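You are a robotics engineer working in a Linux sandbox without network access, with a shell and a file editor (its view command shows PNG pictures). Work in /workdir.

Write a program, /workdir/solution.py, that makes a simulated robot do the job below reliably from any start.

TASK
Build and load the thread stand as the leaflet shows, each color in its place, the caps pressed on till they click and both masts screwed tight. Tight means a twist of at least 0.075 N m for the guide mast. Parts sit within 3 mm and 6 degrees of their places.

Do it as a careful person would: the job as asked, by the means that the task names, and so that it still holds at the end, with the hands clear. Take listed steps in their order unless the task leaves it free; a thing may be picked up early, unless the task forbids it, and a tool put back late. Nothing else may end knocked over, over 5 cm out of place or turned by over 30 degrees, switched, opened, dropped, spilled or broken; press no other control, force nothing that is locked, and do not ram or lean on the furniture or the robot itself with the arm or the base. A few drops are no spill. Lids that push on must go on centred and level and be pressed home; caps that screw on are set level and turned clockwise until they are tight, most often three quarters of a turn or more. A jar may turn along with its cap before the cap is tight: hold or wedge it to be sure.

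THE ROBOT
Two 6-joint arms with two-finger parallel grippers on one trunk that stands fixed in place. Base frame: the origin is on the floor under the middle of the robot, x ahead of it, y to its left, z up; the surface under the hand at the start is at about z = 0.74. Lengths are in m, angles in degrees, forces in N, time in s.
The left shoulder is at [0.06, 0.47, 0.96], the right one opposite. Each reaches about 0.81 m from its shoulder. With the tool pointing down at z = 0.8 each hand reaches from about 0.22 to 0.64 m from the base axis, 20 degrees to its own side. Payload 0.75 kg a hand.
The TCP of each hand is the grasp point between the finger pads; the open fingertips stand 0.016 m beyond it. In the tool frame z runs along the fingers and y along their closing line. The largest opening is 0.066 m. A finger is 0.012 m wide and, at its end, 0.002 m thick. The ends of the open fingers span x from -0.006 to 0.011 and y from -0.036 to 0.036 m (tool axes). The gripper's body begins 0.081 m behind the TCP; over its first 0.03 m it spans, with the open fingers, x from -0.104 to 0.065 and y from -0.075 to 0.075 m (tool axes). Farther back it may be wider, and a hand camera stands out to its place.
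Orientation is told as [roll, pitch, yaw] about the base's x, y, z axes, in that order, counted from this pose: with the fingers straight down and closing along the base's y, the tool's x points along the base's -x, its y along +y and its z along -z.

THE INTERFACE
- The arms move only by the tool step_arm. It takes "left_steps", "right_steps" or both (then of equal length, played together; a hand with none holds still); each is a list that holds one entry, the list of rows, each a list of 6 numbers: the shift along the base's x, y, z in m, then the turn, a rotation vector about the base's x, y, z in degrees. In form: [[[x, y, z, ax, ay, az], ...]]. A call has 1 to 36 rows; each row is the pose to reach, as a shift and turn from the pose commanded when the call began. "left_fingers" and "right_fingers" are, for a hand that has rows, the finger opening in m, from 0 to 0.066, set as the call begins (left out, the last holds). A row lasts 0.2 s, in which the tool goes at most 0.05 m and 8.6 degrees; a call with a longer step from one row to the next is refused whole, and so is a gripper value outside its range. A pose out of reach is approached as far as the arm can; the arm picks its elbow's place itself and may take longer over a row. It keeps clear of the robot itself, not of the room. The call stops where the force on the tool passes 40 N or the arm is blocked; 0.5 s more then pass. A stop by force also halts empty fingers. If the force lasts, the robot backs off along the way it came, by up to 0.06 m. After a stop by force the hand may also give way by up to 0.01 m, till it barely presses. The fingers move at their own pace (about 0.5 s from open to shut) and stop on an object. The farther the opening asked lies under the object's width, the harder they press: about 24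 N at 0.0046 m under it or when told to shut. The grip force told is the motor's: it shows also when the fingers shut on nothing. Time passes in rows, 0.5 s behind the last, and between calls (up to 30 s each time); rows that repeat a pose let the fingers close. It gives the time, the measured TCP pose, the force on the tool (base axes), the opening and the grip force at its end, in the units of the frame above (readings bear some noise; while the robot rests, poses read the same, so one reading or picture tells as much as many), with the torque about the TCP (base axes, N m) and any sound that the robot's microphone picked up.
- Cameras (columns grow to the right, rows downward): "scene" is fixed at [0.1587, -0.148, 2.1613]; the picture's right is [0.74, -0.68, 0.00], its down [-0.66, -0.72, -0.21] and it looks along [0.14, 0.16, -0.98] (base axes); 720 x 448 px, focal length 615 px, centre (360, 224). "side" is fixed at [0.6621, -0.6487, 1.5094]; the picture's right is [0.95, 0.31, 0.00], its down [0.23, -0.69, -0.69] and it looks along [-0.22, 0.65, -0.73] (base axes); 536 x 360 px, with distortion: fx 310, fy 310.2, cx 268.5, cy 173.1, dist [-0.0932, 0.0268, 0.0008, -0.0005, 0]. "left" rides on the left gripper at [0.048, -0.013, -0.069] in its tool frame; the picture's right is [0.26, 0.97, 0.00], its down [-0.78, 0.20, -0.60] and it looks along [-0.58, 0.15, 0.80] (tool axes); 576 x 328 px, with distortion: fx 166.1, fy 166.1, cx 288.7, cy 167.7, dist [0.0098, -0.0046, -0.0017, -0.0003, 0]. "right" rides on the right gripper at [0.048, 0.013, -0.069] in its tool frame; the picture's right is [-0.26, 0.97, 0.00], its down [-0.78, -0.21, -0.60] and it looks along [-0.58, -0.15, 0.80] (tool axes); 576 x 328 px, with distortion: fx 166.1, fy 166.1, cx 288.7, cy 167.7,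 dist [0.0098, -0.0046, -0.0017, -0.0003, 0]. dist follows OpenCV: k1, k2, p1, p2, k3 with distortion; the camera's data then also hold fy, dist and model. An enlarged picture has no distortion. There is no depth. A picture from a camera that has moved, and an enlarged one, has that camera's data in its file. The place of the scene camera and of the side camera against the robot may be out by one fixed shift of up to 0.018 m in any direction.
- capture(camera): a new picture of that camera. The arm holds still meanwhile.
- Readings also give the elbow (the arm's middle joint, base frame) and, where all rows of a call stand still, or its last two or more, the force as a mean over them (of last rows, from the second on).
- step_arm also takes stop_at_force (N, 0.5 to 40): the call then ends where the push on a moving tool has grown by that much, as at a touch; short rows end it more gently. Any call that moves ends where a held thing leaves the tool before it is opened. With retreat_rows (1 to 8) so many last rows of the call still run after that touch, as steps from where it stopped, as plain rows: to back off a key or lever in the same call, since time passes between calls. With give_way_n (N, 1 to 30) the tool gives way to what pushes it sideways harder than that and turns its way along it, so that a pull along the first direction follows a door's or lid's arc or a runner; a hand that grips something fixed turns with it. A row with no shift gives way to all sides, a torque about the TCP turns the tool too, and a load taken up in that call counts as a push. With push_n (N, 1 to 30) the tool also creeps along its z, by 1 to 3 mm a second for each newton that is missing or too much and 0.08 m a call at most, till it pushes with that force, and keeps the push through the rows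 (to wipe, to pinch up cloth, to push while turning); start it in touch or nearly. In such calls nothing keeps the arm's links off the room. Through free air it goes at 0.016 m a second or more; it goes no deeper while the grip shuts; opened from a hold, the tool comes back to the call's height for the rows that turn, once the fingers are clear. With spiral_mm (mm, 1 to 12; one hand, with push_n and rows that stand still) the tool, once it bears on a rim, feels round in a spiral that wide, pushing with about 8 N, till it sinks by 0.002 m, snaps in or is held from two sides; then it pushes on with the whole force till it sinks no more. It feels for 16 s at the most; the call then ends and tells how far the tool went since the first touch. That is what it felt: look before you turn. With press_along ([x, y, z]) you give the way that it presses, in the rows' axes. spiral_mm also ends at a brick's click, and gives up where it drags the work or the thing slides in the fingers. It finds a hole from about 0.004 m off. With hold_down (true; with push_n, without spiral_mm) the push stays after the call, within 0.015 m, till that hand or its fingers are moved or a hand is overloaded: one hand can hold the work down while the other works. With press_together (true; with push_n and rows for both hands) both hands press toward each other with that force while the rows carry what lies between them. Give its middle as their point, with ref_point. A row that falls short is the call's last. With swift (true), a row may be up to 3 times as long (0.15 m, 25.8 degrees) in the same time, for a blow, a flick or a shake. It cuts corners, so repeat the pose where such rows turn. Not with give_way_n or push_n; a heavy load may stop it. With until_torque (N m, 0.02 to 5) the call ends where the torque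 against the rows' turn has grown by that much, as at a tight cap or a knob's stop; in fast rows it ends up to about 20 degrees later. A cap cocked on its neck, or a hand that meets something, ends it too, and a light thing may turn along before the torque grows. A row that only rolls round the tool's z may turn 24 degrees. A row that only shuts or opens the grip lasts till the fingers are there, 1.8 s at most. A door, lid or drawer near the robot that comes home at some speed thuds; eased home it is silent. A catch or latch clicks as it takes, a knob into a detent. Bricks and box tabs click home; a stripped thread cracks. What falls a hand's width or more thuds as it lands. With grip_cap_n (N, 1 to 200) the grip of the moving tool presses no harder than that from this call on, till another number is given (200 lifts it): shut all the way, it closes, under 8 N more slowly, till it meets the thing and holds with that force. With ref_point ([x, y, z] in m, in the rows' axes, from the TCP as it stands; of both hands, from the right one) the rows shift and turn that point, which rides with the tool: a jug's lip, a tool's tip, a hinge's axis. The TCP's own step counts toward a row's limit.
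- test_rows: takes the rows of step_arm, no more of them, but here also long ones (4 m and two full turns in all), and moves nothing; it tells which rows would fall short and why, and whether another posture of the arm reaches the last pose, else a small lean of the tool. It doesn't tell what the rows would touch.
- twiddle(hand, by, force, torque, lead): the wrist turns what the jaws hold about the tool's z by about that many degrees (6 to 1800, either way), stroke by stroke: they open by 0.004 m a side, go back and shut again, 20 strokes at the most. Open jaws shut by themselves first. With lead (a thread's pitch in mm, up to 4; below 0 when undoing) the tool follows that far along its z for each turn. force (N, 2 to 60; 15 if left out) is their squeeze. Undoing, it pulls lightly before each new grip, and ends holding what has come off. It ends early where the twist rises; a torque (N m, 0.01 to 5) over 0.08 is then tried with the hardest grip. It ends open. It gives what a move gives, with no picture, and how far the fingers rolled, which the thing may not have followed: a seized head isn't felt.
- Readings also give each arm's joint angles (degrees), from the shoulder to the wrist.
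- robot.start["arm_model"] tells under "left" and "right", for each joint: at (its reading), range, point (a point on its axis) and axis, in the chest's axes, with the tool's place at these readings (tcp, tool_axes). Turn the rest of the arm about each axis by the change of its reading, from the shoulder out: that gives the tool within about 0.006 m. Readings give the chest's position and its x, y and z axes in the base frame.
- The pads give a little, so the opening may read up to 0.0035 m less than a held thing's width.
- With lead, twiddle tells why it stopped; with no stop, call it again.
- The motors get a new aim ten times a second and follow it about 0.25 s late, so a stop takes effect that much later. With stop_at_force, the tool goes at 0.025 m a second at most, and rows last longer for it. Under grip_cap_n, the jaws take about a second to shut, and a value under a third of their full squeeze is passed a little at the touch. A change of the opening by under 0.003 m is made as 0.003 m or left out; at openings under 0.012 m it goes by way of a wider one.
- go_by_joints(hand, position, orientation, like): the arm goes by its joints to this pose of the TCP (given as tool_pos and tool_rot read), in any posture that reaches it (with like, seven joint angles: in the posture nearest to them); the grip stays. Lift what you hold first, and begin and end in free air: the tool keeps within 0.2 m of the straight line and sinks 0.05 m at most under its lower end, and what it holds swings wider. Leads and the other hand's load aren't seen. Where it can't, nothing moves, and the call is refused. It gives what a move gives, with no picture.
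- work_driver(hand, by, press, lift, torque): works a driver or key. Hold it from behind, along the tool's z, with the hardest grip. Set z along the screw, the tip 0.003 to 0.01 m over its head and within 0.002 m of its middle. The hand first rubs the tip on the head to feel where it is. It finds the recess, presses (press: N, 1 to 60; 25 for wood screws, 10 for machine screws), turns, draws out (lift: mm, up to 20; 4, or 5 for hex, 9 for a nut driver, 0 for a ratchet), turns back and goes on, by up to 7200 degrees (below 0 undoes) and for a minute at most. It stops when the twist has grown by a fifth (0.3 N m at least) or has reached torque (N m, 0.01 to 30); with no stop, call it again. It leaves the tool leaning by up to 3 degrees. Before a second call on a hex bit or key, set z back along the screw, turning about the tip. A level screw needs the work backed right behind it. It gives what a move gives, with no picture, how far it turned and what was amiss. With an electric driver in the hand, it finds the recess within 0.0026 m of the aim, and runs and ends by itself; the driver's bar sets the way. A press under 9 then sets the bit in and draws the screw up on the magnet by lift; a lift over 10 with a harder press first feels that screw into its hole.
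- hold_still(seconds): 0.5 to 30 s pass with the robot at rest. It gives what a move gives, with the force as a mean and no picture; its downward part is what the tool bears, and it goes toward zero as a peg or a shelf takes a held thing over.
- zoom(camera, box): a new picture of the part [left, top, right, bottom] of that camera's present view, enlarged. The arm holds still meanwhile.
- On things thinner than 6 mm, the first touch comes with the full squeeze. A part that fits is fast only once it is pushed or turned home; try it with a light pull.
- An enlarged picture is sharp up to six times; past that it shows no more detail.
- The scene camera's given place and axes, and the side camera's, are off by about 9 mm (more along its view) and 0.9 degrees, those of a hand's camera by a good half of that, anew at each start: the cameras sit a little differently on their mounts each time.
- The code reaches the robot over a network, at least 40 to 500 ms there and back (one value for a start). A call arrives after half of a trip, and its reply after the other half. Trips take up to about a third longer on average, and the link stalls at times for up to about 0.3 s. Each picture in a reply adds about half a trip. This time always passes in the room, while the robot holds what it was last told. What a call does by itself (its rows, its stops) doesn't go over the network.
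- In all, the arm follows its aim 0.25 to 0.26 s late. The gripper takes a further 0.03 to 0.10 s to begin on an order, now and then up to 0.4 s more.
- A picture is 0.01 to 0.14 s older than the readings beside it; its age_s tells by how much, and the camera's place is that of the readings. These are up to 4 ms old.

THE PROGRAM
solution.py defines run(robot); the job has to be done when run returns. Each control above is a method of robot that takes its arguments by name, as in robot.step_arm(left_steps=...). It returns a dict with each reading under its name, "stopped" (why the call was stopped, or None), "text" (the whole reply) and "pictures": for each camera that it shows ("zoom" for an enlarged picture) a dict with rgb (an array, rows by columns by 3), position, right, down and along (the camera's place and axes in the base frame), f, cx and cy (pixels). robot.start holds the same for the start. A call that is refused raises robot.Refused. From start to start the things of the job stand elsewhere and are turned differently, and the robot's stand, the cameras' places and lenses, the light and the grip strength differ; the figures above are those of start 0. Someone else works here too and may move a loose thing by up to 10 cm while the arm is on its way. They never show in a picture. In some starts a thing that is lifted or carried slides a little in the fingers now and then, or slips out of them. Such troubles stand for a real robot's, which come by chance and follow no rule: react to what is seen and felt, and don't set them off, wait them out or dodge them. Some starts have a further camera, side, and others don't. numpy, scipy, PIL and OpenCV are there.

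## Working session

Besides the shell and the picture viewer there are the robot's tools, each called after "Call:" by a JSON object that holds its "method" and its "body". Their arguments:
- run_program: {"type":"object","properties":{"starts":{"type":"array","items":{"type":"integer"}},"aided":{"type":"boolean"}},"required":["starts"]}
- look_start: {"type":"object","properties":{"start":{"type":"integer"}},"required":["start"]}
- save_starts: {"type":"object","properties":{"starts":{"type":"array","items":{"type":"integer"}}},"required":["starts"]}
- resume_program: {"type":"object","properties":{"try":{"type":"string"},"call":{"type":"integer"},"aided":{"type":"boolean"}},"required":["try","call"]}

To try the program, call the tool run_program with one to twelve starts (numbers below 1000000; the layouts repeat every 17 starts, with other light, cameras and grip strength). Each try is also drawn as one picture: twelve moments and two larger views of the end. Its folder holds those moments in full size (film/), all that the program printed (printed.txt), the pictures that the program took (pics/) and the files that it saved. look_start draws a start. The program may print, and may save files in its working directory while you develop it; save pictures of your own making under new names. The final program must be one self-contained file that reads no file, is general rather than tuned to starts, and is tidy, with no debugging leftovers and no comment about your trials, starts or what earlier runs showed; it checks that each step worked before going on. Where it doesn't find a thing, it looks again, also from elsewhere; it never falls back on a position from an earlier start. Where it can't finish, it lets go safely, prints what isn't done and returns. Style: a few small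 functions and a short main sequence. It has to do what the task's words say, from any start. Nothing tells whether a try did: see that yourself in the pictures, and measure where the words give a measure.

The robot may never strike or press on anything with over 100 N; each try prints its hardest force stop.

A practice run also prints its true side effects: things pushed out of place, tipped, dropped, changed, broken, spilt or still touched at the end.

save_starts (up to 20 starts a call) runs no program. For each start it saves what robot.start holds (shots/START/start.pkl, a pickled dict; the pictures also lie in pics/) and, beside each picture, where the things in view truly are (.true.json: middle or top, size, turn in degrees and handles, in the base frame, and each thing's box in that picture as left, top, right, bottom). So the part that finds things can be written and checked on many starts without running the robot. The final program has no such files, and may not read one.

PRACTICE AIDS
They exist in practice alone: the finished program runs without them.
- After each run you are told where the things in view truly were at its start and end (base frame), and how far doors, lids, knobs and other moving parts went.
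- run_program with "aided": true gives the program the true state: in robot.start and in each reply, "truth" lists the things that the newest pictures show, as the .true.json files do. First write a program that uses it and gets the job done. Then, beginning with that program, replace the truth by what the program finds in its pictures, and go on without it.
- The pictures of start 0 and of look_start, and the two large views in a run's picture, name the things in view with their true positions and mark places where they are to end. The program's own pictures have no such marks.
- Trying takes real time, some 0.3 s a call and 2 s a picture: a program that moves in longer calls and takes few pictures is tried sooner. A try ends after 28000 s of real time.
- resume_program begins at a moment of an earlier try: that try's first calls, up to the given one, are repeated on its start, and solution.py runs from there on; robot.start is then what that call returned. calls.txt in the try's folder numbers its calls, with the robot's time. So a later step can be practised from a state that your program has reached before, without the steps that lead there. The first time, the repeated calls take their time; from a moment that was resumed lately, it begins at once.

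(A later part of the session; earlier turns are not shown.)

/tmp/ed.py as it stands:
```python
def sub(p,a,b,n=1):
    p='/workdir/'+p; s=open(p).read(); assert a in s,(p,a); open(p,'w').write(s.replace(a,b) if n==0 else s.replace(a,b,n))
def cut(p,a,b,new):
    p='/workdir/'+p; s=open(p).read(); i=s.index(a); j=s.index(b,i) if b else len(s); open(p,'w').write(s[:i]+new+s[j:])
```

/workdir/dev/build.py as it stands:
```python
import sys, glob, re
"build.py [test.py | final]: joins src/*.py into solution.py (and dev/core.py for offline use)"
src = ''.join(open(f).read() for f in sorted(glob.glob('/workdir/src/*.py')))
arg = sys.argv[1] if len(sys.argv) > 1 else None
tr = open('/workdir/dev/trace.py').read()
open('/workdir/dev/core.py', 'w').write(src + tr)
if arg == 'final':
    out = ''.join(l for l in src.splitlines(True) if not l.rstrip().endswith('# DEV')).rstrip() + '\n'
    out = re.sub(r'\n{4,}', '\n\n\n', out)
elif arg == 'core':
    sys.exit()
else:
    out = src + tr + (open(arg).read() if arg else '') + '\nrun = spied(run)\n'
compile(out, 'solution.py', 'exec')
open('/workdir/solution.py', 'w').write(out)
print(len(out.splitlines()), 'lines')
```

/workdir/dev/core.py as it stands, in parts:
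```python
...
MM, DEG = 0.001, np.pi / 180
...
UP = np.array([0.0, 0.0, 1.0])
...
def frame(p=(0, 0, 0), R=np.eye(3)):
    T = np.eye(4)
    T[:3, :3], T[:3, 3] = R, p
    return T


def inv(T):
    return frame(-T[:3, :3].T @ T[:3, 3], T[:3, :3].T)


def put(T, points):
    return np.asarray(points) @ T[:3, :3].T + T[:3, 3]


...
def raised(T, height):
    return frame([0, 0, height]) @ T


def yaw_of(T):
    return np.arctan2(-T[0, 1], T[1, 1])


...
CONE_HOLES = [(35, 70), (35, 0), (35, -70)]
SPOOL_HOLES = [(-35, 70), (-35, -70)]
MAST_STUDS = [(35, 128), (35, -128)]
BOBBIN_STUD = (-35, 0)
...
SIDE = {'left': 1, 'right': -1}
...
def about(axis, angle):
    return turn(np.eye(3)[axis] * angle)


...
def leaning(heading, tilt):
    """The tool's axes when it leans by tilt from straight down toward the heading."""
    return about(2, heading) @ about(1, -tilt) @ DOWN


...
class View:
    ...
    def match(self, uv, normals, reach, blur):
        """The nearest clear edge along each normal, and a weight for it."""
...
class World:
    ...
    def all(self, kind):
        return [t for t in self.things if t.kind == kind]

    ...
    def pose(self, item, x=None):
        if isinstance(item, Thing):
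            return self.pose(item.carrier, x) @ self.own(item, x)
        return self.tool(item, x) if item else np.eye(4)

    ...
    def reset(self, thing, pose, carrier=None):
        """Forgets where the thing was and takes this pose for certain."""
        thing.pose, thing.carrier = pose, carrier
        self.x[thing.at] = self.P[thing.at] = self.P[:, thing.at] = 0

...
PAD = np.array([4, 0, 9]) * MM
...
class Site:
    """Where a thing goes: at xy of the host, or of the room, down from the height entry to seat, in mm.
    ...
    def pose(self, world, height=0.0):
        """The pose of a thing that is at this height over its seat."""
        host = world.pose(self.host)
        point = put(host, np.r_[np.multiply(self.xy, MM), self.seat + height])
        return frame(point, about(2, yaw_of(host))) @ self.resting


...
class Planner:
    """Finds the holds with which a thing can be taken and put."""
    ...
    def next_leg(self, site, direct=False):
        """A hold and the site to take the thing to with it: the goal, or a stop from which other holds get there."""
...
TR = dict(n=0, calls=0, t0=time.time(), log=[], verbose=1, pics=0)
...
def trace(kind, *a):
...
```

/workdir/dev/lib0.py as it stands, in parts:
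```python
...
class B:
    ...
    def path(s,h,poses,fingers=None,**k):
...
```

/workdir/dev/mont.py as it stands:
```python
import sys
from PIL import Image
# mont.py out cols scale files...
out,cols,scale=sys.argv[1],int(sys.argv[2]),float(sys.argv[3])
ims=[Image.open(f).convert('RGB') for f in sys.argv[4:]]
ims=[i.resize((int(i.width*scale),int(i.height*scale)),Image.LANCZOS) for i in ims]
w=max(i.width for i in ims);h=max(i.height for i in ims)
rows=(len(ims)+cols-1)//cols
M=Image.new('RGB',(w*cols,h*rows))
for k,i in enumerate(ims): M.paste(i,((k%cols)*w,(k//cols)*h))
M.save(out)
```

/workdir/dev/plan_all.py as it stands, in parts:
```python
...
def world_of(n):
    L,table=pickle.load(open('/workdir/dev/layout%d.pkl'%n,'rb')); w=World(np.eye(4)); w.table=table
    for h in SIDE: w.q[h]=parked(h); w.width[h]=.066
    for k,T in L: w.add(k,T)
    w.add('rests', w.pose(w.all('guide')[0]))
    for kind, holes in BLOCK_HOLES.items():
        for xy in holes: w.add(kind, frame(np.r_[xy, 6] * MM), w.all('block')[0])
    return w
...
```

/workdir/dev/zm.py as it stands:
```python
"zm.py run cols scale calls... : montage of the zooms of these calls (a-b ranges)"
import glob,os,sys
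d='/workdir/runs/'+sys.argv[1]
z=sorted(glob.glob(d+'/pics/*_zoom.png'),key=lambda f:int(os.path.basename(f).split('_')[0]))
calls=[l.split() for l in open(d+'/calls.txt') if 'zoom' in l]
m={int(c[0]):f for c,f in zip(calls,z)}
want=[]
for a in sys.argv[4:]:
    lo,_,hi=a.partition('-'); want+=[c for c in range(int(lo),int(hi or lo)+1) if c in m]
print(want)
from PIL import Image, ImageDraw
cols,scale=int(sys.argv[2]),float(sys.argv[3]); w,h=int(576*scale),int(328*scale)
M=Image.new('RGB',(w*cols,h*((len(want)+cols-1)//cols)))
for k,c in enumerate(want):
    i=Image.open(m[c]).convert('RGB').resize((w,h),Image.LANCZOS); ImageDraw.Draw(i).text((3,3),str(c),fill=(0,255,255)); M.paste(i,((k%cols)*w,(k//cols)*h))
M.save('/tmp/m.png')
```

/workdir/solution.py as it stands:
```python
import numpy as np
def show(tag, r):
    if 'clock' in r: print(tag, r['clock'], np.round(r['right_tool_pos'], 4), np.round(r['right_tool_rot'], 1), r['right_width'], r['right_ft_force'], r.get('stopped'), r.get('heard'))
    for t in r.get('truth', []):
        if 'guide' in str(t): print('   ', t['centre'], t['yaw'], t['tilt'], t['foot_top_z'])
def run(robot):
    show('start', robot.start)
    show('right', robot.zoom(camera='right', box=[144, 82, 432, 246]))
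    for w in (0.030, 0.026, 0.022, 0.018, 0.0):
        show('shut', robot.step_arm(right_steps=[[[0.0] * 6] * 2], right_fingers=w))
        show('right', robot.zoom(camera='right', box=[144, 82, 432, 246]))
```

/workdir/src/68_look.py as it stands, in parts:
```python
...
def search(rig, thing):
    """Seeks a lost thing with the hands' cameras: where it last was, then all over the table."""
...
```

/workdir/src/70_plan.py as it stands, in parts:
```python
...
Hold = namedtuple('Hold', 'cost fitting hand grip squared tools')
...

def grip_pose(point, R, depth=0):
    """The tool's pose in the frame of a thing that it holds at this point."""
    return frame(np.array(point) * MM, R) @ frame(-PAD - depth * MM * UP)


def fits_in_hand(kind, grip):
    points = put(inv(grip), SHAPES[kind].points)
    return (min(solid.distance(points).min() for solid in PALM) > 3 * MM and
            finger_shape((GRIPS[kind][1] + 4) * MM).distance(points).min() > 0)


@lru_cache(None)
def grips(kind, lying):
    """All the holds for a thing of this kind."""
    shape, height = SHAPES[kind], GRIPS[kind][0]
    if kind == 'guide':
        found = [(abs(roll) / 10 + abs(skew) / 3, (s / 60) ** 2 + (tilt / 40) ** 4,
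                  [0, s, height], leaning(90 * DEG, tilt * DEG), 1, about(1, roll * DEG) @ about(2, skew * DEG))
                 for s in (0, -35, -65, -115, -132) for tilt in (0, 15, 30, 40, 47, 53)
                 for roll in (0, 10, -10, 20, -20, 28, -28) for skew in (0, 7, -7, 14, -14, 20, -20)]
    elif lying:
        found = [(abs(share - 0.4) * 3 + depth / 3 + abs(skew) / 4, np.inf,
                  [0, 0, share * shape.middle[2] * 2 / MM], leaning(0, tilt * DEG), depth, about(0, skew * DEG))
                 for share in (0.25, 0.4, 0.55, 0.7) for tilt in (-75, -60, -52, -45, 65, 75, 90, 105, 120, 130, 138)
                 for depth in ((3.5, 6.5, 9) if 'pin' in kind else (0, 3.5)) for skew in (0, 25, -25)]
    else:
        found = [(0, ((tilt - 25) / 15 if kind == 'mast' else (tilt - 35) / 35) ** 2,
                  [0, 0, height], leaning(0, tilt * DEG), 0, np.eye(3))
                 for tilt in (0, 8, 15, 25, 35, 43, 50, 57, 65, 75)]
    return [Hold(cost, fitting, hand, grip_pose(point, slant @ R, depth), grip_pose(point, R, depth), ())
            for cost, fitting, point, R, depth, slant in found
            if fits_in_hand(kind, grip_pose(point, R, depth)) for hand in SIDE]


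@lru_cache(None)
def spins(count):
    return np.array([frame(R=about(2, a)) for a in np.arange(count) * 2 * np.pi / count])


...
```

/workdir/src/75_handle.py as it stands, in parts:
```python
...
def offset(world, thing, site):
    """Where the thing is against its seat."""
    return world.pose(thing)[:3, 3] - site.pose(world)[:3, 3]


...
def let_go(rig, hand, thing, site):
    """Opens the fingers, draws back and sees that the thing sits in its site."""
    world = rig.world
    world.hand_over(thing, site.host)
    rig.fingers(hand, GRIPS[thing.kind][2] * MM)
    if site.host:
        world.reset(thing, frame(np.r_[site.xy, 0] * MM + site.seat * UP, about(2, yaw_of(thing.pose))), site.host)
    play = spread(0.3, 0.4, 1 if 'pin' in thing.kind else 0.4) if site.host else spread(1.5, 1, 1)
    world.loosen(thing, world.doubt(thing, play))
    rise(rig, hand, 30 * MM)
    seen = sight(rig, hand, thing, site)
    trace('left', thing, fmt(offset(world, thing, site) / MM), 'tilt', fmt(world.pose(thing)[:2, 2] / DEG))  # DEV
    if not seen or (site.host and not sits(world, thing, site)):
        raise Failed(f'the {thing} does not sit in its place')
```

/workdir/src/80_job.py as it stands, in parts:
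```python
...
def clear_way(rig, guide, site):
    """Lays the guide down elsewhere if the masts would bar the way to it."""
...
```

Call:
{"method": "resume_program", "body": {"try": "043_start166", "call": 917, "aided": true}}

```text
start 166: the program ran to its end; ended at 1821 s after 11 calls; force stops 0; side effects: none; picture: runs/046_start166/film.png
truly, at the start (base frame, m): thread stand base middle [0.519, -0.019, 0.759], turned -91.0 degrees; cone pin middle [0.446, -0.289, 0.791], turned -99.0 degrees; cone seat middle [0.378, 0.105, 0.756], turned -80.0 degrees; thread cone middle [0.537, 0.362, 0.775], turned 11.0 degrees; cone pin middle [0.438, -0.338, 0.791], turned -99.0 degrees; cone seat middle [0.376, 0.35, 0.756], turned -9.0 degrees; thread cone middle [0.358, 0.268, 0.775], turned 167.0 degrees; cone pin middle [0.43, -0.388, 0.791], turned -99.0 degrees; cone seat middle [0.439, 0.219, 0.756], turned 163.0 degrees; thread cone middle [0.363, -0.017, 0.775], turned 65.0 degrees; spool pin middle [0.393, -0.306, 0.784], turned -99.0 degrees; thread reel middle [0.681, 0.153, 0.765], turned 76.0 degrees; spool pin middle [0.385, -0.355, 0.784], turned -99.0 degrees; thread reel middle [0.599, 0.224, 0.765], turned 152.0 degrees; wound bobbin middle [0.398, -0.489, 0.746], turned 124.0 degrees; thread guide middle [0.647, -0.118, 0.756], turned -86.0 degrees
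truly, at the end (base frame, m): thread stand base middle [0.516, -0.019, 0.759], turned -91.0 degrees; cone seat middle [0.55, -0.089, 0.778], turned -95.0 degrees; thread cone middle [0.552, 0.049, 0.801], turned 9.0 degrees; cone seat middle [0.552, 0.05, 0.778], turned -9.0 degrees; thread cone middle [0.552, -0.02, 0.801], turned -160.0 degrees; cone seat middle [0.551, -0.02, 0.778], turned -134.0 degrees; thread cone middle [0.551, -0.09, 0.801], turned 50.0 degrees; thread reel middle [0.483, 0.051, 0.787], turned 88.0 degrees; thread reel middle [0.48, -0.089, 0.787], turned 161.0 degrees; wound bobbin middle [0.481, -0.018, 0.768], turned 155.0 degrees; thread guide middle [0.667, -0.127, 0.756], turned -81.0 degrees; spool cap middle [0.483, 0.052, 0.821], turned 167.0 degrees; spool cap middle [0.48, -0.088, 0.821], turned -122.0 degrees; guide mast middle [0.553, 0.109, 0.85], turned 163.0 degrees; guide mast middle [0.548, -0.147, 0.85], turned 123.0 degrees; bar rest middle [0.647, -0.117, 0.746], turned -86.0 degrees
start 1812.3 [ 0.6576 -0.2451  0.7725] [-20.    2.8  98.4] 0.036 [-3.1, -1.2, 3.3] None None
    [0.646, -0.118, 0.756] -85.0 0 [0.752, 0.761]
    [0.553, 0.109, 0.85] 163.0 0 [0.762, 0.937]
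    [0.548, -0.147, 0.85] 123.0 0 [0.762, 0.937]
    [0.646, -0.118, 0.756] -85.0 0 [0.752, 0.761]
    [0.553, 0.109, 0.85] 163.0 0 [0.762, 0.937]
    [0.548, -0.147, 0.85] 123.0 0 [0.762, 0.937]
shut 1814.3 [ 0.6579 -0.2454  0.7718] [-20.2   3.3  98.3] 0.0301 [-6.8, -3.7, 3.0] None None
    [0.647, -0.118, 0.756] -84.0 0 [0.752, 0.761]
    [0.553, 0.109, 0.85] 163.0 0 [0.762, 0.937]
    [0.548, -0.147, 0.85] 123.0 0 [0.762, 0.937]
    [0.647, -0.118, 0.756] -84.0 0 [0.752, 0.761]
    [0.553, 0.109, 0.85] 163.0 0 [0.762, 0.937]
    [0.548, -0.147, 0.85] 123.0 0 [0.762, 0.937]
shut 1815.8 [ 0.6581 -0.2451  0.7716] [-20.3   3.2  98.3] 0.0259 [1.0, 1.1, 2.9] None None
    [0.647, -0.118, 0.756] -84.0 0 [0.752, 0.761]
    [0.553, 0.109, 0.85] 163.0 0 [0.762, 0.937]
    [0.548, -0.147, 0.85] 123.0 0 [0.762, 0.937]
    [0.647, -0.118, 0.756] -84.0 0 [0.752, 0.761]
    [0.553, 0.109, 0.85] 163.0 0 [0.762, 0.937]
    [0.548, -0.147, 0.85] 123.0 0 [0.762, 0.937]
shut 1817.4 [ 0.6584 -0.2446  0.7711] [-20.4   3.2  98.3] 0.022 [1.4, 0.7, 2.3] None None
    [0.648, -0.118, 0.756] -83.0 0 [0.752, 0.761]
    [0.553, 0.109, 0.85] 163.0 0 [0.762, 0.937]
    [0.548, -0.147, 0.85] 123.0 0 [0.762, 0.937]
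    [0.648, -0.118, 0.756] -83.0 0 [0.752, 0.761]
    [0.553, 0.109, 0.85] 163.0 0 [0.762, 0.937]
    [0.548, -0.147, 0.85] 123.0 0 [0.762, 0.937]
shut 1818.8 [ 0.658  -0.2439  0.7715] [-20.3   3.   98.4] 0.018 [2.9, 0.4, 2.0] None None
    [0.652, -0.117, 0.756] -84.0 0 [0.752, 0.761]
    [0.553, 0.109, 0.85] 163.0 0 [0.762, 0.937]
    [0.548, -0.147, 0.85] 123.0 0 [0.762, 0.937]
    [0.651, -0.117, 0.757] -84.0 0 [0.752, 0.761]
    [0.553, 0.109, 0.85] 163.0 0 [0.762, 0.937]
    [0.548, -0.147, 0.85] 123.0 0 [0.762, 0.937]
shut 1820.5 [ 0.6579 -0.2443  0.7711] [-20.2   3.2  98.4] 0.0 [-6.1, -2.9, 2.3] None None
    [0.667, -0.127, 0.756] -81.0 0 [0.752, 0.761]
    [0.553, 0.109, 0.85] 163.0 0 [0.762, 0.937]
    [0.548, -0.147, 0.85] 123.0 0 [0.762, 0.937]
    [0.667, -0.127, 0.756] -81.0 0 [0.752, 0.761]
    [0.553, 0.109, 0.85] 163.0 0 [0.762, 0.937]
    [0.548, -0.147, 0.85] 123.0 0 [0.762, 0.937]
```

```bash
cd /workdir; python dev/build.py final; cd runs/046_start166; python /workdir/dev/mont.py /tmp/m.png 3 0.75 $(ls pics/*_zoom.png | sort -t/ -k2 -n)
```

```text
1894 lines
```

View /tmp/m.png

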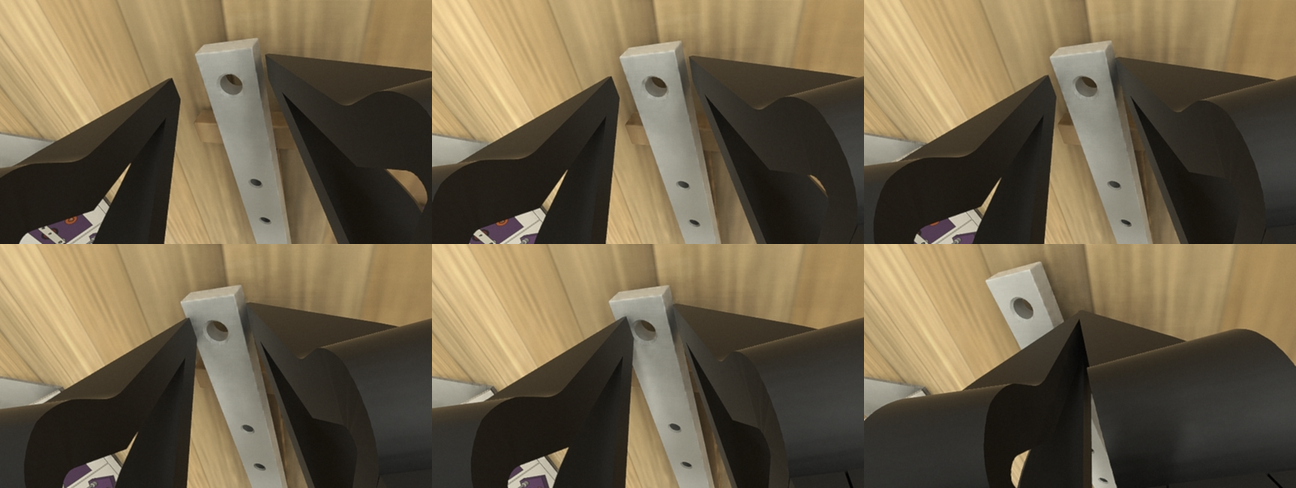

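```bash
cd /workdir; cat dev/plan_all.py; grep -h "== leg guide\|grip guide\|left guide" runs/039_start*/trace.txt | cut -c1-110 | head -50
```

```text
import sys; sys.path.insert(0,'/workdir/dev')
from core import *
import itertools
def world_of(n):
    L,table=pickle.load(open('/workdir/dev/layout%d.pkl'%n,'rb')); w=World(np.eye(4)); w.table=table
    for h in SIDE: w.q[h]=parked(h); w.width[h]=.066
    for k,T in L: w.add(k,T)
    w.add('rests', w.pose(w.all('guide')[0]))
    for kind, holes in BLOCK_HOLES.items():
        for xy in holes: w.add(kind, frame(np.r_[xy, 6] * MM), w.all('block')[0])
    return w
def nearest(w,kind,s): return min([t for t in w.all(kind) if not t.done],key=lambda t:norm(offset(w,t,s)))
def go(w,thing,site,out):
    for leg in range(3):
        t0=time.time()
        try: hold,stop=Planner(w,thing).next_leg(site)
        except Failed as e: out.append('**%s FAIL %s**'%(thing.kind,TR.get('why'))); break
        cost,hand,grip=hold.cost,hold.hand,hold.grip
        tilt=np.arctan2(grip[0,2],-grip[2,2])/DEG if thing.kind!='guide' else np.arccos(-grip[2,2])/DEG
        if thing.kind!='guide' and grip[1,1]*np.sign(grip[0,2])<0: tilt=-abs(tilt)
        p=put(grip,PAD)/MM
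        if cost>7 or ("pin" in thing.kind and cost>2.5) or stop is not site or leg or thing.kind in('mast','guide'): out.append('%s%s%.0f'%(thing.kind[0]+thing.kind[-1] if leg==0 else '>',hand[0].upper(),tilt)+('@%.0f'%p[2] if thing.kind=='mast' else '@%.0f'%p[1] if thing.kind=='guide' else '')+':%.0f'%cost+('(%.0fs)'%(time.time()-t0) if time.time()-t0>3 else ''))
        w.reset(thing,hold.tools[-1]@inv(hold.grip)); roll=np.arcsin(hold.tools[0][2,1])/DEG
        if abs(roll)>3: out[-1:]=[''.join(out[-1:])+'r%.0f'%roll]
        if stop is site: break
    w.reset(thing,site.pose(w)); thing.done=True
if __name__=='__main__':
  for n in map(int,sys.argv[1:]):
    w=world_of(n); base=w.all('base')[0]; out=[]; t0=time.time()
    def each(kind,sites):
        r=[]
        for s in sites: t=nearest(w,kind,s) if kind not in('cone','reel') else [t for t in w.all(kind) if not t.done][0]; go(w,t,s,out); r.append(t)
        return r
    far=lambda xys:sorted(xys,key=lambda xy:-put(w.pose(base),np.r_[xy,0]*MM)[1])
    pins=each('cone pin',[Site(base,xy,21,8) for xy in far(CONE_HOLES)])
    each('seat',[Site(p,(0,0),90,13) for p in pins[::-1]]); each('cone',[Site(p,(0,0),90,17) for p in pins[::-1]])
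    pins=each('spool pin',[Site(base,xy,21,8) for xy in far(SPOOL_HOLES)])
    each('reel',[Site(p,(0,0),76,13) for p in pins[::-1]]); each('cap',[Site(p,(0,0),76,65) for p in pins])
    each('bobbin',[Site(base,BOBBIN_STUD,38,21,8)]); each('mast',[Site(base,xy,35,21) for xy in far(MAST_STUDS)])
    each('guide',[Site(base,(35,0),195,181)])
    print(n,'%.0fs'%(time.time()-t0),' '.join(out).replace(' >','>'),flush=True)
#761 == leg guide right cost 5.0 stop  t1557
#767 grip guide 22.7
#769 == leg guide right cost 5.6 goal held t1574
#783 left guide [0.1 0.3 1.4] tilt [-1.9 -0.4]
#639 == leg guide right cost 6.6 stop  t1119
#645 grip guide 23.0
#845 == leg guide right cost 5.9 goal  t1548
#851 grip guide 21.1
#853 == leg guide right cost 4.2 goal held t1563
#867 left guide [0.1 -0.1 0.5] tilt [-0.1 -0.1]
#787 == leg guide right cost 6.0 goal  t1623
#793 grip guide 21.5
#795 == leg guide right cost 4.5 goal held t1641
#812 left guide [0.0 0.1 0.6] tilt [-3.9 0.0]
#786 == leg guide right cost 3.8 stop  t1464
#792 grip guide 22.2
#794 == leg guide right cost 5.5 goal held t1479
#808 left guide [0.8 0.6 1.8] tilt [-2.5 -0.2]
#816 == leg guide right cost 2.5 stop  t1445
#822 grip guide 21.5
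#824 == leg guide right cost 5.9 goal held t1462
#838 left guide [-0.0 0.4 0.1] tilt [-0.8 0.1]
#796 == leg guide right cost 5.9 goal  t1423
#802 grip guide 21.0
#804 == leg guide right cost 4.3 goal held t1438
#821 left guide [0.7 0.5 0.8] tilt [0.3 -0.1]
#842 == leg guide right cost 4.7 goal  t1567
#848 grip guide 22.3
#850 == leg guide right cost 1.5 goal held t1583
#883 left guide [0.7 0.1 0.6] tilt [-0.8 0.1]
#756 == leg guide left cost 7.3 goal  t1617
#763 grip guide 22.8
#765 == leg guide left cost 1.6 goal held t1642
#812 left guide [0.7 -0.1 1.6] tilt [-0.7 -0.7]
#767 == leg guide right cost 3.7 stop  t1584
#773 grip guide 22.2
#775 == leg guide right cost 5.5 goal held t1602
#800 left guide [0.3 -0.1 0.8] tilt [-0.3 -0.1]
#838 == leg guide right cost 5.4 stop  t1648
#844 grip guide 22.8
#846 == leg guide right cost 5.6 goal held t1665
#860 left guide [0.1 -0.3 0.0] tilt [-0.2 0.0]
```

```bash
cd /workdir; cat > dev/plan_guide.py <<'E'
import sys; sys.path.insert(0,'/workdir/dev')
from plan_all import *
def built(n, masts=True):
    w=world_of(n); base=w.all('base')[0]; P=w.pose(base)
    def put_all(kind, xys, z):
        for t,xy in zip(w.all(kind),xys): w.reset(t,P@frame(np.r_[xy,z]*MM))
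    put_all('cone pin',CONE_HOLES,8); put_all('seat',CONE_HOLES,21); put_all('cone',CONE_HOLES,25); put_all('spool pin',SPOOL_HOLES,8)
    put_all('reel',SPOOL_HOLES,21); put_all('cap',SPOOL_HOLES,73); put_all('bobbin',[BOBBIN_STUD],21)
    up=lambda: put_all('mast',MAST_STUDS,21)
    return w,base,up
def tell(w,g,hold,stop,site):
    G=inv(w.pose(g))@hold.tools[0]; p=put(hold.grip,PAD)/MM
    return '%s s%.0f z%.1f t%.0f r%.0f k%.0f :%.1f%s'%(hold.hand[0],p[1],p[2],np.arccos(-hold.grip[2,2])/DEG,np.arcsin(G[2,1])/DEG,np.arctan2(G[1,1],abs(G[0,1]))/DEG,hold.cost,'' if stop is site else ' stop')
def legs(w,g,site,out):
    for leg in range(3):
        try: hold,stop=Planner(w,g).next_leg(site)
        except Failed as e: out.append('FAIL %s'%TR.get('why')); return False
        out.append(tell(w,g,hold,stop,site)); w.reset(g,hold.tools[-1]@inv(hold.grip))
        if stop is site: return True
if __name__=='__main__':
  for n in map(int,sys.argv[1:]):
    w,base,up=built(n); g=w.all('guide')[0]; out=[]; t0=time.time(); site=Site(base,(35,0),195,181)
    import core
    core.bring=lambda rig,t,s: (legs(w,t,s,out),out.append('||'))
    class R: world=w
    core.clear_way(R,g,site); up(); legs(w,g,site,out)
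    print(n,'%.0fs'%(time.time()-t0),' > '.join(out),flush=True)
E
python dev/build.py core; (python dev/plan_guide.py 0 1 2 3 4 5 6 7 8 > /tmp/a.log 2>&1 & python dev/plan_guide.py 9 10 11 12 13 14 15 16 > /tmp/b.log 2>&1; wait); cat /tmp/a.log /tmp/b.log
```

```text
0 2s l s-133 z8.3 t40 r10 k-0 :4.2 stop > l s-35 z8.5 t15 r-0 k0 :1.4
1 0s r s-116 z8.4 t30 r0 k0 :6.6
2 1s r s-133 z8.3 t40 r-10 k0 :4.1 stop > l s-65 z8.5 t15 r0 k-0 :2.2
3 0s l s-116 z8.3 t40 r0 k-0 :6.7
4 0s l s-116 z8.4 t30 r10 k-0 :7.0
5 1s r s-36 z8.4 t30 r-0 k0 :2.9
6 0s r s-116 z8.4 t30 r0 k0 :6.3
7 0s r s-116 z8.4 t30 r-10 k0 :6.9
8 1s r s-66 z8.4 t30 r0 k0 :4.0
9 1s r s-66 z8.3 t40 r-0 k0 :4.6
10 0s r s-66 z8.4 t30 r-10 k0 :4.6
11 1s l s-116 z8.4 t30 r10 k-0 :7.7
12 1s r s-116 z8.4 t30 r-10 k0 :7.2
13 1s r s-116 z8.4 t30 r-20 k0 :9.7
14 1s r s-132 z8.4 t30 r-10 k0 :4.7 stop > r s-35 z8.5 t15 r-0 k0 :1.6
15 1s r s-132 z8.5 t15 r-10 k0 :3.1 stop > r s-65 z8.5 t15 r-0 k0 :2.3
16 1s r s-116 z8.4 t30 r-20 k0 :15.6
```

```bash
cd /workdir; python - <<'E'
exec(open('/tmp/ed.py').read())
cut('src/70_plan.py',"def grip_pose(","def fits_in_hand",'''def grip_pose(point, R, beyond=0):
    """The tool's pose in the frame of a thing that it holds at this point, which may lie some mm beyond the pads' middle."""
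    return frame(np.array(point) * MM, R) @ frame(-PAD - beyond * MM * UP)


''')
cut('src/70_plan.py',"    if kind == 'guide':\n        found","@lru_cache(None)\ndef spins",'''    if kind == 'guide':
        # A rolled hand has to go deeper, or its higher finger rides over the edge.
        found = [(abs(roll) / 10 + abs(skew) / 3 + (max(0, 2 + beyond + abs(roll) / 5) / 3) ** 2 + (beyond < -3) / 3,
                  (s / 60) ** 2 + (tilt / 40) ** 4,
                  [0, s, height], leaning(90 * DEG, tilt * DEG), beyond, about(1, roll * DEG) @ about(2, skew * DEG))
                 for s in (0, -35, -65, -118, -132) for tilt in (0, 15, 30, 40, 47, 53)
                 for roll in (0, 10, -10, 20, -20, 28, -28) for skew in (0, 7, -7, 14, -14, 20, -20)
                 for beyond in ((1, -3) if abs(roll) < 20 else (-3, -6))]
    elif lying:
        found = [(abs(share - 0.4) * 3 + beyond / 3 + abs(skew) / 4, np.inf,
                  [0, 0, share * shape.middle[2] * 2 / MM], leaning(0, tilt * DEG), beyond, about(0, skew * DEG))
                 for share in (0.25, 0.4, 0.55, 0.7) for tilt in (-75, -60, -52, -45, 65, 75, 90, 105, 120, 130, 138)
                 for beyond in ((3.5, 6.5, 9) if 'pin' in kind else (0, 3.5)) for skew in (0, 25, -25)]
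    else:
        found = [(0, ((tilt - 25) / 15 if kind == 'mast' else (tilt - 35) / 35) ** 2,
                  [0, 0, height], leaning(0, tilt * DEG), 0, np.eye(3))
                 for tilt in (0, 8, 15, 25, 35, 43, 50, 57, 65, 75)]
    return [Hold(cost, fitting, hand, grip_pose(point, slant @ R, beyond), grip_pose(point, R, beyond), ())
            for cost, fitting, point, R, beyond, slant in found
            if fits_in_hand(kind, grip_pose(point, R, beyond)) for hand in SIDE]


''')
E
python dev/build.py core; (python dev/plan_guide.py 0 1 2 3 4 5 6 7 8 > /tmp/a.log 2>&1 & python dev/plan_guide.py 9 10 11 12 13 14 15 16 > /tmp/b.log 2>&1; wait); cat /tmp/a.log /tmp/b.log
```

```text
0 2s l s-131 z4.9 t30 r10 k-0 :9.3
1 1s r s-116 z4.9 t30 r0 k0 :7.0
2 1s r s-131 z4.9 t30 r-10 k0 :9.0
3 1s l s-116 z5.2 t40 r0 k-0 :7.0
4 1s l s-116 z5.2 t40 r0 k-0 :7.7
5 1s r s-34 z4.9 t30 r-0 k0 :3.5
6 0s r s-116 z4.9 t30 r0 k0 :6.5
7 1s r s-116 z4.9 t30 r-10 k0 :7.5
8 1s r s-66 z8.4 t30 r0 k0 :5.0
9 1s r s-63 z5.2 t40 r-0 k0 :4.9
10 1s r s-117 z4.6 t15 r-10 k0 :7.2
11 1s l s-116 z4.9 t30 r10 k-0 :8.4
12 1s r s-116 z4.9 t30 r-10 k0 :7.8
13 1s r s-131 z4.9 t30 r-10 k0 :10.8
14 1s r s-131 z4.9 t30 r-10 k0 :10.0
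15 1s r s-116 z4.9 t30 r-10 k0 :7.7
16 1s r s-116 z4.9 t30 r-20 k0 :16.8
```

```bash
cd /workdir; python - <<'E'
exec(open('/tmp/ed.py').read())
sub('src/70_plan.py',"(max(0, 2 + beyond + abs(roll) / 5) / 3) ** 2 + (beyond < -3) / 3,","max(0, beyond + abs(roll) / 5) ** 2 / 3 + (beyond < -3) / 3,")
sub('src/75_handle.py',"""about(2, yaw_of(thing.pose))), site.host)
""","""about(2, yaw_of(thing.pose))), site.host)
    else:
        thing.pose = raised(thing.pose, -offset(world, thing, site)[2])
""")
E
python dev/build.py core; (python dev/plan_guide.py 0 1 2 3 4 5 6 7 8 > /tmp/a.log 2>&1 & python dev/plan_guide.py 9 10 11 12 13 14 15 16 > /tmp/b.log 2>&1; wait); cat /tmp/a.log /tmp/b.log; sed -n '/^def let_go/,$p' src/75_handle.py
```

```text
0 2s l s-131 z4.9 t30 r10 k-0 :9.2
1 1s r s-132 z8.5 t15 r0 k0 :3.0 stop > r s-65 z8.5 t15 r-0 k0 :2.6
2 2s l s-133 z8.2 t47 r-0 k-0 :4.3 stop > l s-1 z8.4 t30 r0 k0 :1.9
3 2s l s-133 z8.3 t40 r0 k-0 :2.3 stop > r s-65 z8.5 t15 r0 k-0 :2.8
4 1s l s-133 z8.2 t47 r0 k-0 :2.5 stop > r s-35 z8.5 t15 r-0 k-0 :1.6
5 1s r s-36 z8.4 t30 r-0 k0 :3.2
6 0s r s-116 z4.9 t30 r0 k0 :6.5
7 1s r s-116 z4.9 t30 r-10 k0 :7.4
8 1s r s-66 z8.4 t30 r0 k0 :4.3
9 1s r s-116 z4.9 t30 r-0 k0 :6.1
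10 1s r s-133 z8.3 t40 r0 k0 :2.9 stop > r s-35 z8.5 t15 r-0 k0 :1.9
11 1s l s-116 z4.9 t30 r10 k-0 :8.3
12 1s r s-116 z4.9 t30 r-10 k0 :7.7
13 1s r s-131 z4.9 t30 r-20 k0 :10.6
14 2s r s-117 z4.6 t15 r-20 k-0 :9.9
15 2s r s-116 z4.9 t30 r-10 k0 :7.6
16 2s r s-116 z4.9 t30 r-20 k0 :16.1
def let_go(rig, hand, thing, site):
    """Opens the fingers, draws back and sees that the thing sits in its site."""
    world = rig.world
    world.hand_over(thing, site.host)
    rig.fingers(hand, GRIPS[thing.kind][2] * MM)
    if site.host:
        world.reset(thing, frame(np.r_[site.xy, 0] * MM + site.seat * UP, about(2, yaw_of(thing.pose))), site.host)
    else:
        thing.pose = raised(thing.pose, -offset(world, thing, site)[2])
    play = spread(0.3, 0.4, 1 if 'pin' in thing.kind else 0.4) if site.host else spread(1.5, 1, 1)
    world.loosen(thing, world.doubt(thing, play))
    rise(rig, hand, 30 * MM)
    seen = sight(rig, hand, thing, site)
    trace('left', thing, fmt(offset(world, thing, site) / MM), 'tilt', fmt(world.pose(thing)[:2, 2] / DEG))  # DEV
    if not seen or (site.host and not sits(world, thing, site)):
        raise Failed(f'the {thing} does not sit in its place')
```

```bash
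cd /workdir; python - <<'E'
import glob,re
rows=[]
for f in sorted(glob.glob('runs/03[3-9]_start*/trace.txt')+glob.glob('runs/04[02]_start*/trace.txt')):
    L=open(f).read().splitlines()
    for i,l in enumerate(L):
        m=re.search(r'== leg guide (\w+) cost ([\d.]+) goal held',l)
        if m:
            seen=0; end=''
            for k in L[i+1:]:
                if re.match(r'#\d+ seen',k): seen+=1
                if k.startswith('Trying') : end=k[17:60]; break
                if '== leg' in k: break
            n=int(f.split('start')[1].split('/')[0])
            rows.append((float(m[2]),m[1][0],f[5:8],n,n%17,seen,end))
for r in sorted(rows): print(*r)
E
```

```text
0.3 r 033 55 4 1 
0.7 r 033 50 16 1 
1.5 r 039 95 10 3 
1.6 l 039 96 11 3 the guide does not sit in its place.
1.8 l 042 153 0 0 it was dropped.
1.8 r 042 154 1 1 
1.9 r 040 108 6 1 
1.9 r 042 144 8 1 
1.9 r 042 145 9 1 
2.6 r 040 103 1 1 
2.8 r 042 151 15 1 the guide does not sit in its place.
4.2 r 039 90 5 1 
4.3 l 033 55 4 1 the guide does not sit in its place.
4.3 r 039 94 9 1 
4.5 l 037 72 4 1 
4.5 r 039 91 6 1 
4.6 r 042 146 10 1 
5.0 r 042 149 13 3 
5.3 l 040 105 3 1 
5.4 r 040 115 13 1 
5.5 r 039 92 7 1 the guide does not sit in its place.
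5.5 r 039 97 12 2 
5.5 r 042 151 15 0 it was dropped.
5.6 r 039 99 14 1 
5.6 r 039 100 15 1 
5.6 r 040 135 16 2 
5.9 r 039 93 8 1 
6.1 r 033 50 16 1 
6.7 l 042 155 2 1 
6.7 r 040 118 16 1 
6.8 r 042 152 16 1 
```

```bash
cd /workdir; for r in 039_start96 042_start151 039_start92; do echo == $r; grep -n "" runs/$r/trace.txt | sed -n '/== leg guide/,$p' | grep -v "see \|rethink\|scan\|TEXT\|press\|swung" | cut -d: -f2- | tail -14 | cut -c1-120; done
```

```text
== 039_start96
#776 seen [0.4 -1.1 10.5] entry 14
#780 over [-0.9 -2.1 27.5]
#783 over [-1.4 -3.5 19.2]
#786 over [-2.0 -2.9 16.3]
#787 read [-1.6 -3.0 15.3] [16.3 -16.7 5.1]
#794 seen [1.4 0.2 12.7] entry 14
#798 over [0.5 1.5 21.7]
#801 over [1.6 1.6 17.2]
#804 over [1.3 0.3 17.8]
#805 read [2.7 -0.9 9.4] [10.3 -4.5 10.4]
#807 seen [2.1 -0.9 9.6] entry 14
#808 down [2.3 -1.1 10.1] [3.5 1.0 13.4]
#812 left guide [0.7 -0.1 1.6] tilt [-0.7 -0.7]
Trying again, as the guide does not sit in its place.
== 042_start151
#897 grip guide 22.3
#899 == leg guide right cost 5.5 goal held t2087
DROP guide at [626.5 -45.0 864.8] call 900
Trying again, as it was dropped.
#919 == leg guide right cost 6.0 goal  t2122
#924 at [1.6 1.8 1.5]
#925 grip guide 22.3
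#927 == leg guide right cost 2.8 goal held t2139
#933 over [1.0 0.2 27.3]
#934 read [0.7 0.0 5.8] [2.4 1.3 3.8]
#936 seen [0.6 -0.4 4.6] entry 14
#937 down [0.6 -0.4 1.9] [2.2 1.0 5.4]
#941 left guide [0.9 -0.2 2.6] tilt [-1.4 0.3]
Trying again, as the guide does not sit in its place.
== 039_start92
#786 == leg guide right cost 3.8 stop  t1464
#791 at [-0.2 0.4 0.2]
#792 grip guide 22.2
#794 == leg guide right cost 5.5 goal held t1479
#800 over [-0.1 0.3 26.5]
#801 read [0.1 0.3 7.4] [2.7 0.7 3.2]
#803 seen [0.6 0.3 7.3] entry 14
#804 down [1.1 0.8 2.3] [5.3 0.9 11.5]
#808 left guide [0.8 0.6 1.8] tilt [-2.5 -0.2]
Trying again, as the guide does not sit in its place.
```

```bash
cd /workdir; for f in runs/039_start*/trace.txt runs/04[02]_start*/trace.txt; do grep -B4 "does not sit" $f | grep -v "^--" | grep "left \|sit\|see " | tail -n +1 | awk -v f=${f:5:12} '/left /{l=$0} /see /{s=$0} /does not sit/{print f, l, "|", substr(s,1,75)}'; done | cut -c1-200
```

```text
039_start92/ #808 left guide [0.8 0.6 1.8] tilt [-2.5 -0.2] |    see 535 #808 s guide n186 sh 0.76 sur 2.5 d[0.6 0.6 2.0] r[0.4 -2.6 -0.0
039_start96/ #812 left guide [0.7 -0.1 1.6] tilt [-0.7 -0.7] |    see 581 #812 s guide n130 sh 0.74 sur 1.7 d[0.0 0.4 -2.2] r[1.0 -1.3 -0.
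040_start132 #177 left cone pin [0.0 0.0 0.0] tilt [0.1 -0.0] |    see 144 #177 r cone_pin n66 sh 0.17 sur 0.4 d[-0.0 0.2 -0.2] r[0.2 -0.4 
042_start151 #941 left guide [0.9 -0.2 2.6] tilt [-1.4 0.3] |    see 601 #941 s guide n158 sh 0.72 sur 2.1 d[0.6 -0.1 3.2] r[-0.4 -1.3 0.
042_start152 #135 left cone pin [0.0 0.0 0.0] tilt [0.1 0.1] |    see 89 #135 r cone_pin n96 sh 0.09 sur 0.5 d[-0.0 -0.1 -1.0] r[0.1 -0.0 
```

```bash
cd /workdir; for s in 157 158 160 162 166; do python - $s <<'E'
import sys,re
c=''.join('z' if 'zoom' in l else '.' for l in open('/workdir/runs/043_start%s/calls.txt'%sys.argv[1]))
print(sys.argv[1],[m.start()+1 for m in re.finditer('z{9}',c)])
E
done; python dev/zm.py 043_start166 6 0.4 385-460
```

```text
157 [3, 143, 841]
158 [3, 188, 417, 440, 484]
160 [3, 638, 674]
162 [3, 169]
166 [3, 399, 436, 900, 921, 935, 949, 963, 977]
[385, 387, 388, 390, 391, 395, 396, 399, 400, 401, 402, 403, 404, 405, 406, 407, 409, 412, 414, 416, 420, 422, 423, 425, 426, 428, 429, 433, 434, 436, 437, 438, 439, 440, 441, 442, 443, 444, 446, 449, 452, 454, 458, 460]
```

```bash
cd /workdir; python dev/zm.py 043_start166 4 0.56 385 388 391 395 396 412 414 416 423 426 429 434 449 452 454 458
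```

```text
[385, 388, 391, 395, 396, 412, 414, 416, 423, 426, 429, 434, 449, 452, 454, 458]
```

View /tmp/m.png

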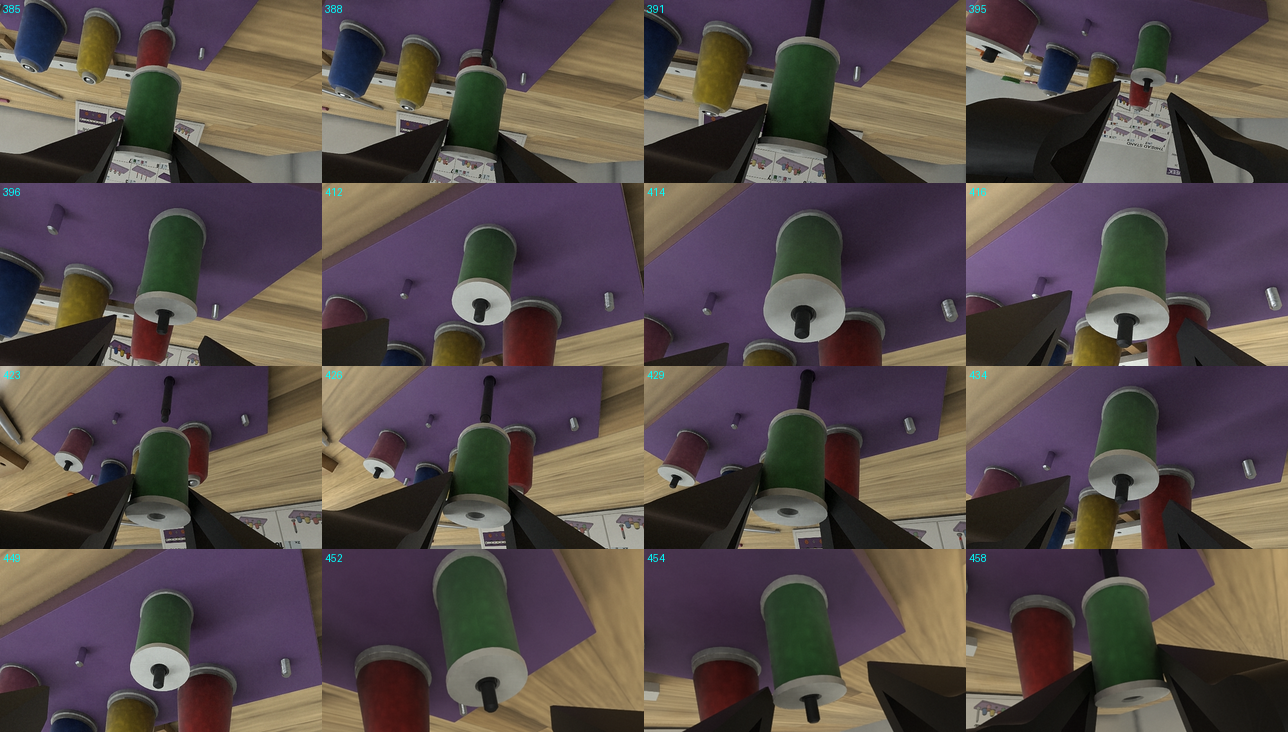

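```bash
cd /workdir; python - <<'E'
import glob,re,numpy as np,collections
D=collections.defaultdict(list); M=collections.Counter(); big=[]
for f in sorted(glob.glob('runs/039_start*/trace.txt')+glob.glob('runs/04[02]_start*/trace.txt')):
    for l in open(f):
        m=re.match(r'#(\d+) left (?:red |yellow |blue |green |pink )?([a-z ]+) \[(.*?)\]',l)
        if m:
            v=[float(x) for x in m[3].split()]; D[m[2]].append(v)
            if abs(v[2])>1.6 and m[2]!='guide': big.append((f[5:17],m[1],m[2],v))
        m=re.search(r'see \d+ #\d+ \w (\w+) .* d\[(.*?)\] r\[(.*?)\] MOVED',l)
        if m: M[m[1]]+=1
for k,v in D.items():
    v=np.array(v); print(k,len(v),'z',np.percentile(v[:,2],[0,2,50,98,100]).round(1),'xy',np.percentile(np.hypot(v[:,0],v[:,1]),[50,98,100]).round(1))
print(M); print(*big[:20],sep='\n')
E
```

```text
cone pin 112 z [-9.8 -2.8 -0.6  0.   3.7] xy [ 0.1  2.6 11.2]
seat 104 z [-3.2 -1.2  0.8  1.   1.7] xy [0.3 0.8 2.2]
cone 123 z [-4.5 -2.1  0.4  1.1  2.2] xy [0.6 3.8 5.5]
spool pin 62 z [-4.1 -3.4 -0.8 -0.6 -0.6] xy [0.2 2.5 5.4]
reel 58 z [-1.2 -1.   1.1  1.5  1.8] xy [0.4 1.5 2.2]
cap 54 z [-1.7 -1.3 -0.4 -0.   0.2] xy [0.4 0.8 1.6]
bobbin 27 z [0.  0.  0.4 0.7 0.7] xy [0.2 0.6 0.6]
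mast 111 z [-3.7 -3.1 -0.3  0.6  2. ] xy [ 0.8  4.7 10. ]
guide 24 z [-0.3 -0.2  0.5  2.2  2.6] xy [0.4 1.3 1.3]
Counter({'cone_pin': 93, 'reel': 60, 'mast': 57, 'guide': 54, 'cone': 45, 'seat': 33, 'base': 25, 'block': 24, 'spool_pin': 24, 'cap': 8, 'bobbin': 1})
('039_start101', '346', 'cone', [5.4, -1.1, -2.0])
('039_start91/', '233', 'cone', [0.9, -0.3, -1.8])
('039_start92/', '309', 'spool pin', [0.3, 0.2, -2.0])
('039_start92/', '334', 'spool pin', [0.4, 0.1, -3.1])
('039_start92/', '499', 'mast', [-1.1, -0.5, -2.1])
('039_start92/', '640', 'mast', [-0.2, 0.4, -3.2])
('039_start93/', '500', 'mast', [-0.7, -0.4, -1.8])
('039_start94/', '368', 'reel', [0.4, -0.6, 1.8])
('039_start94/', '507', 'mast', [-0.5, 1.4, -2.9])
('039_start95/', '234', 'cone', [0.3, 0.4, -1.8])
('039_start95/', '511', 'mast', [-0.8, 0.2, -2.0])
('039_start96/', '339', 'spool pin', [0.3, -0.2, -3.3])
('039_start97/', '299', 'spool pin', [0.4, 0.2, -2.1])
('039_start97/', '485', 'mast', [0.4, -1.2, -2.7])
('039_start99/', '333', 'cone', [-0.2, -0.3, 2.2])
('040_start103', '115', 'cone pin', [-0.7, 1.1, -2.6])
('040_start103', '533', 'cap', [-1.0, -1.3, -1.7])
('040_start103', '604', 'mast', [-1.3, -1.4, -2.2])
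('040_start105', '154', 'seat', [0.0, -0.6, 1.7])
('040_start105', '634', 'mast', [6.0, 8.0, -2.4])
```

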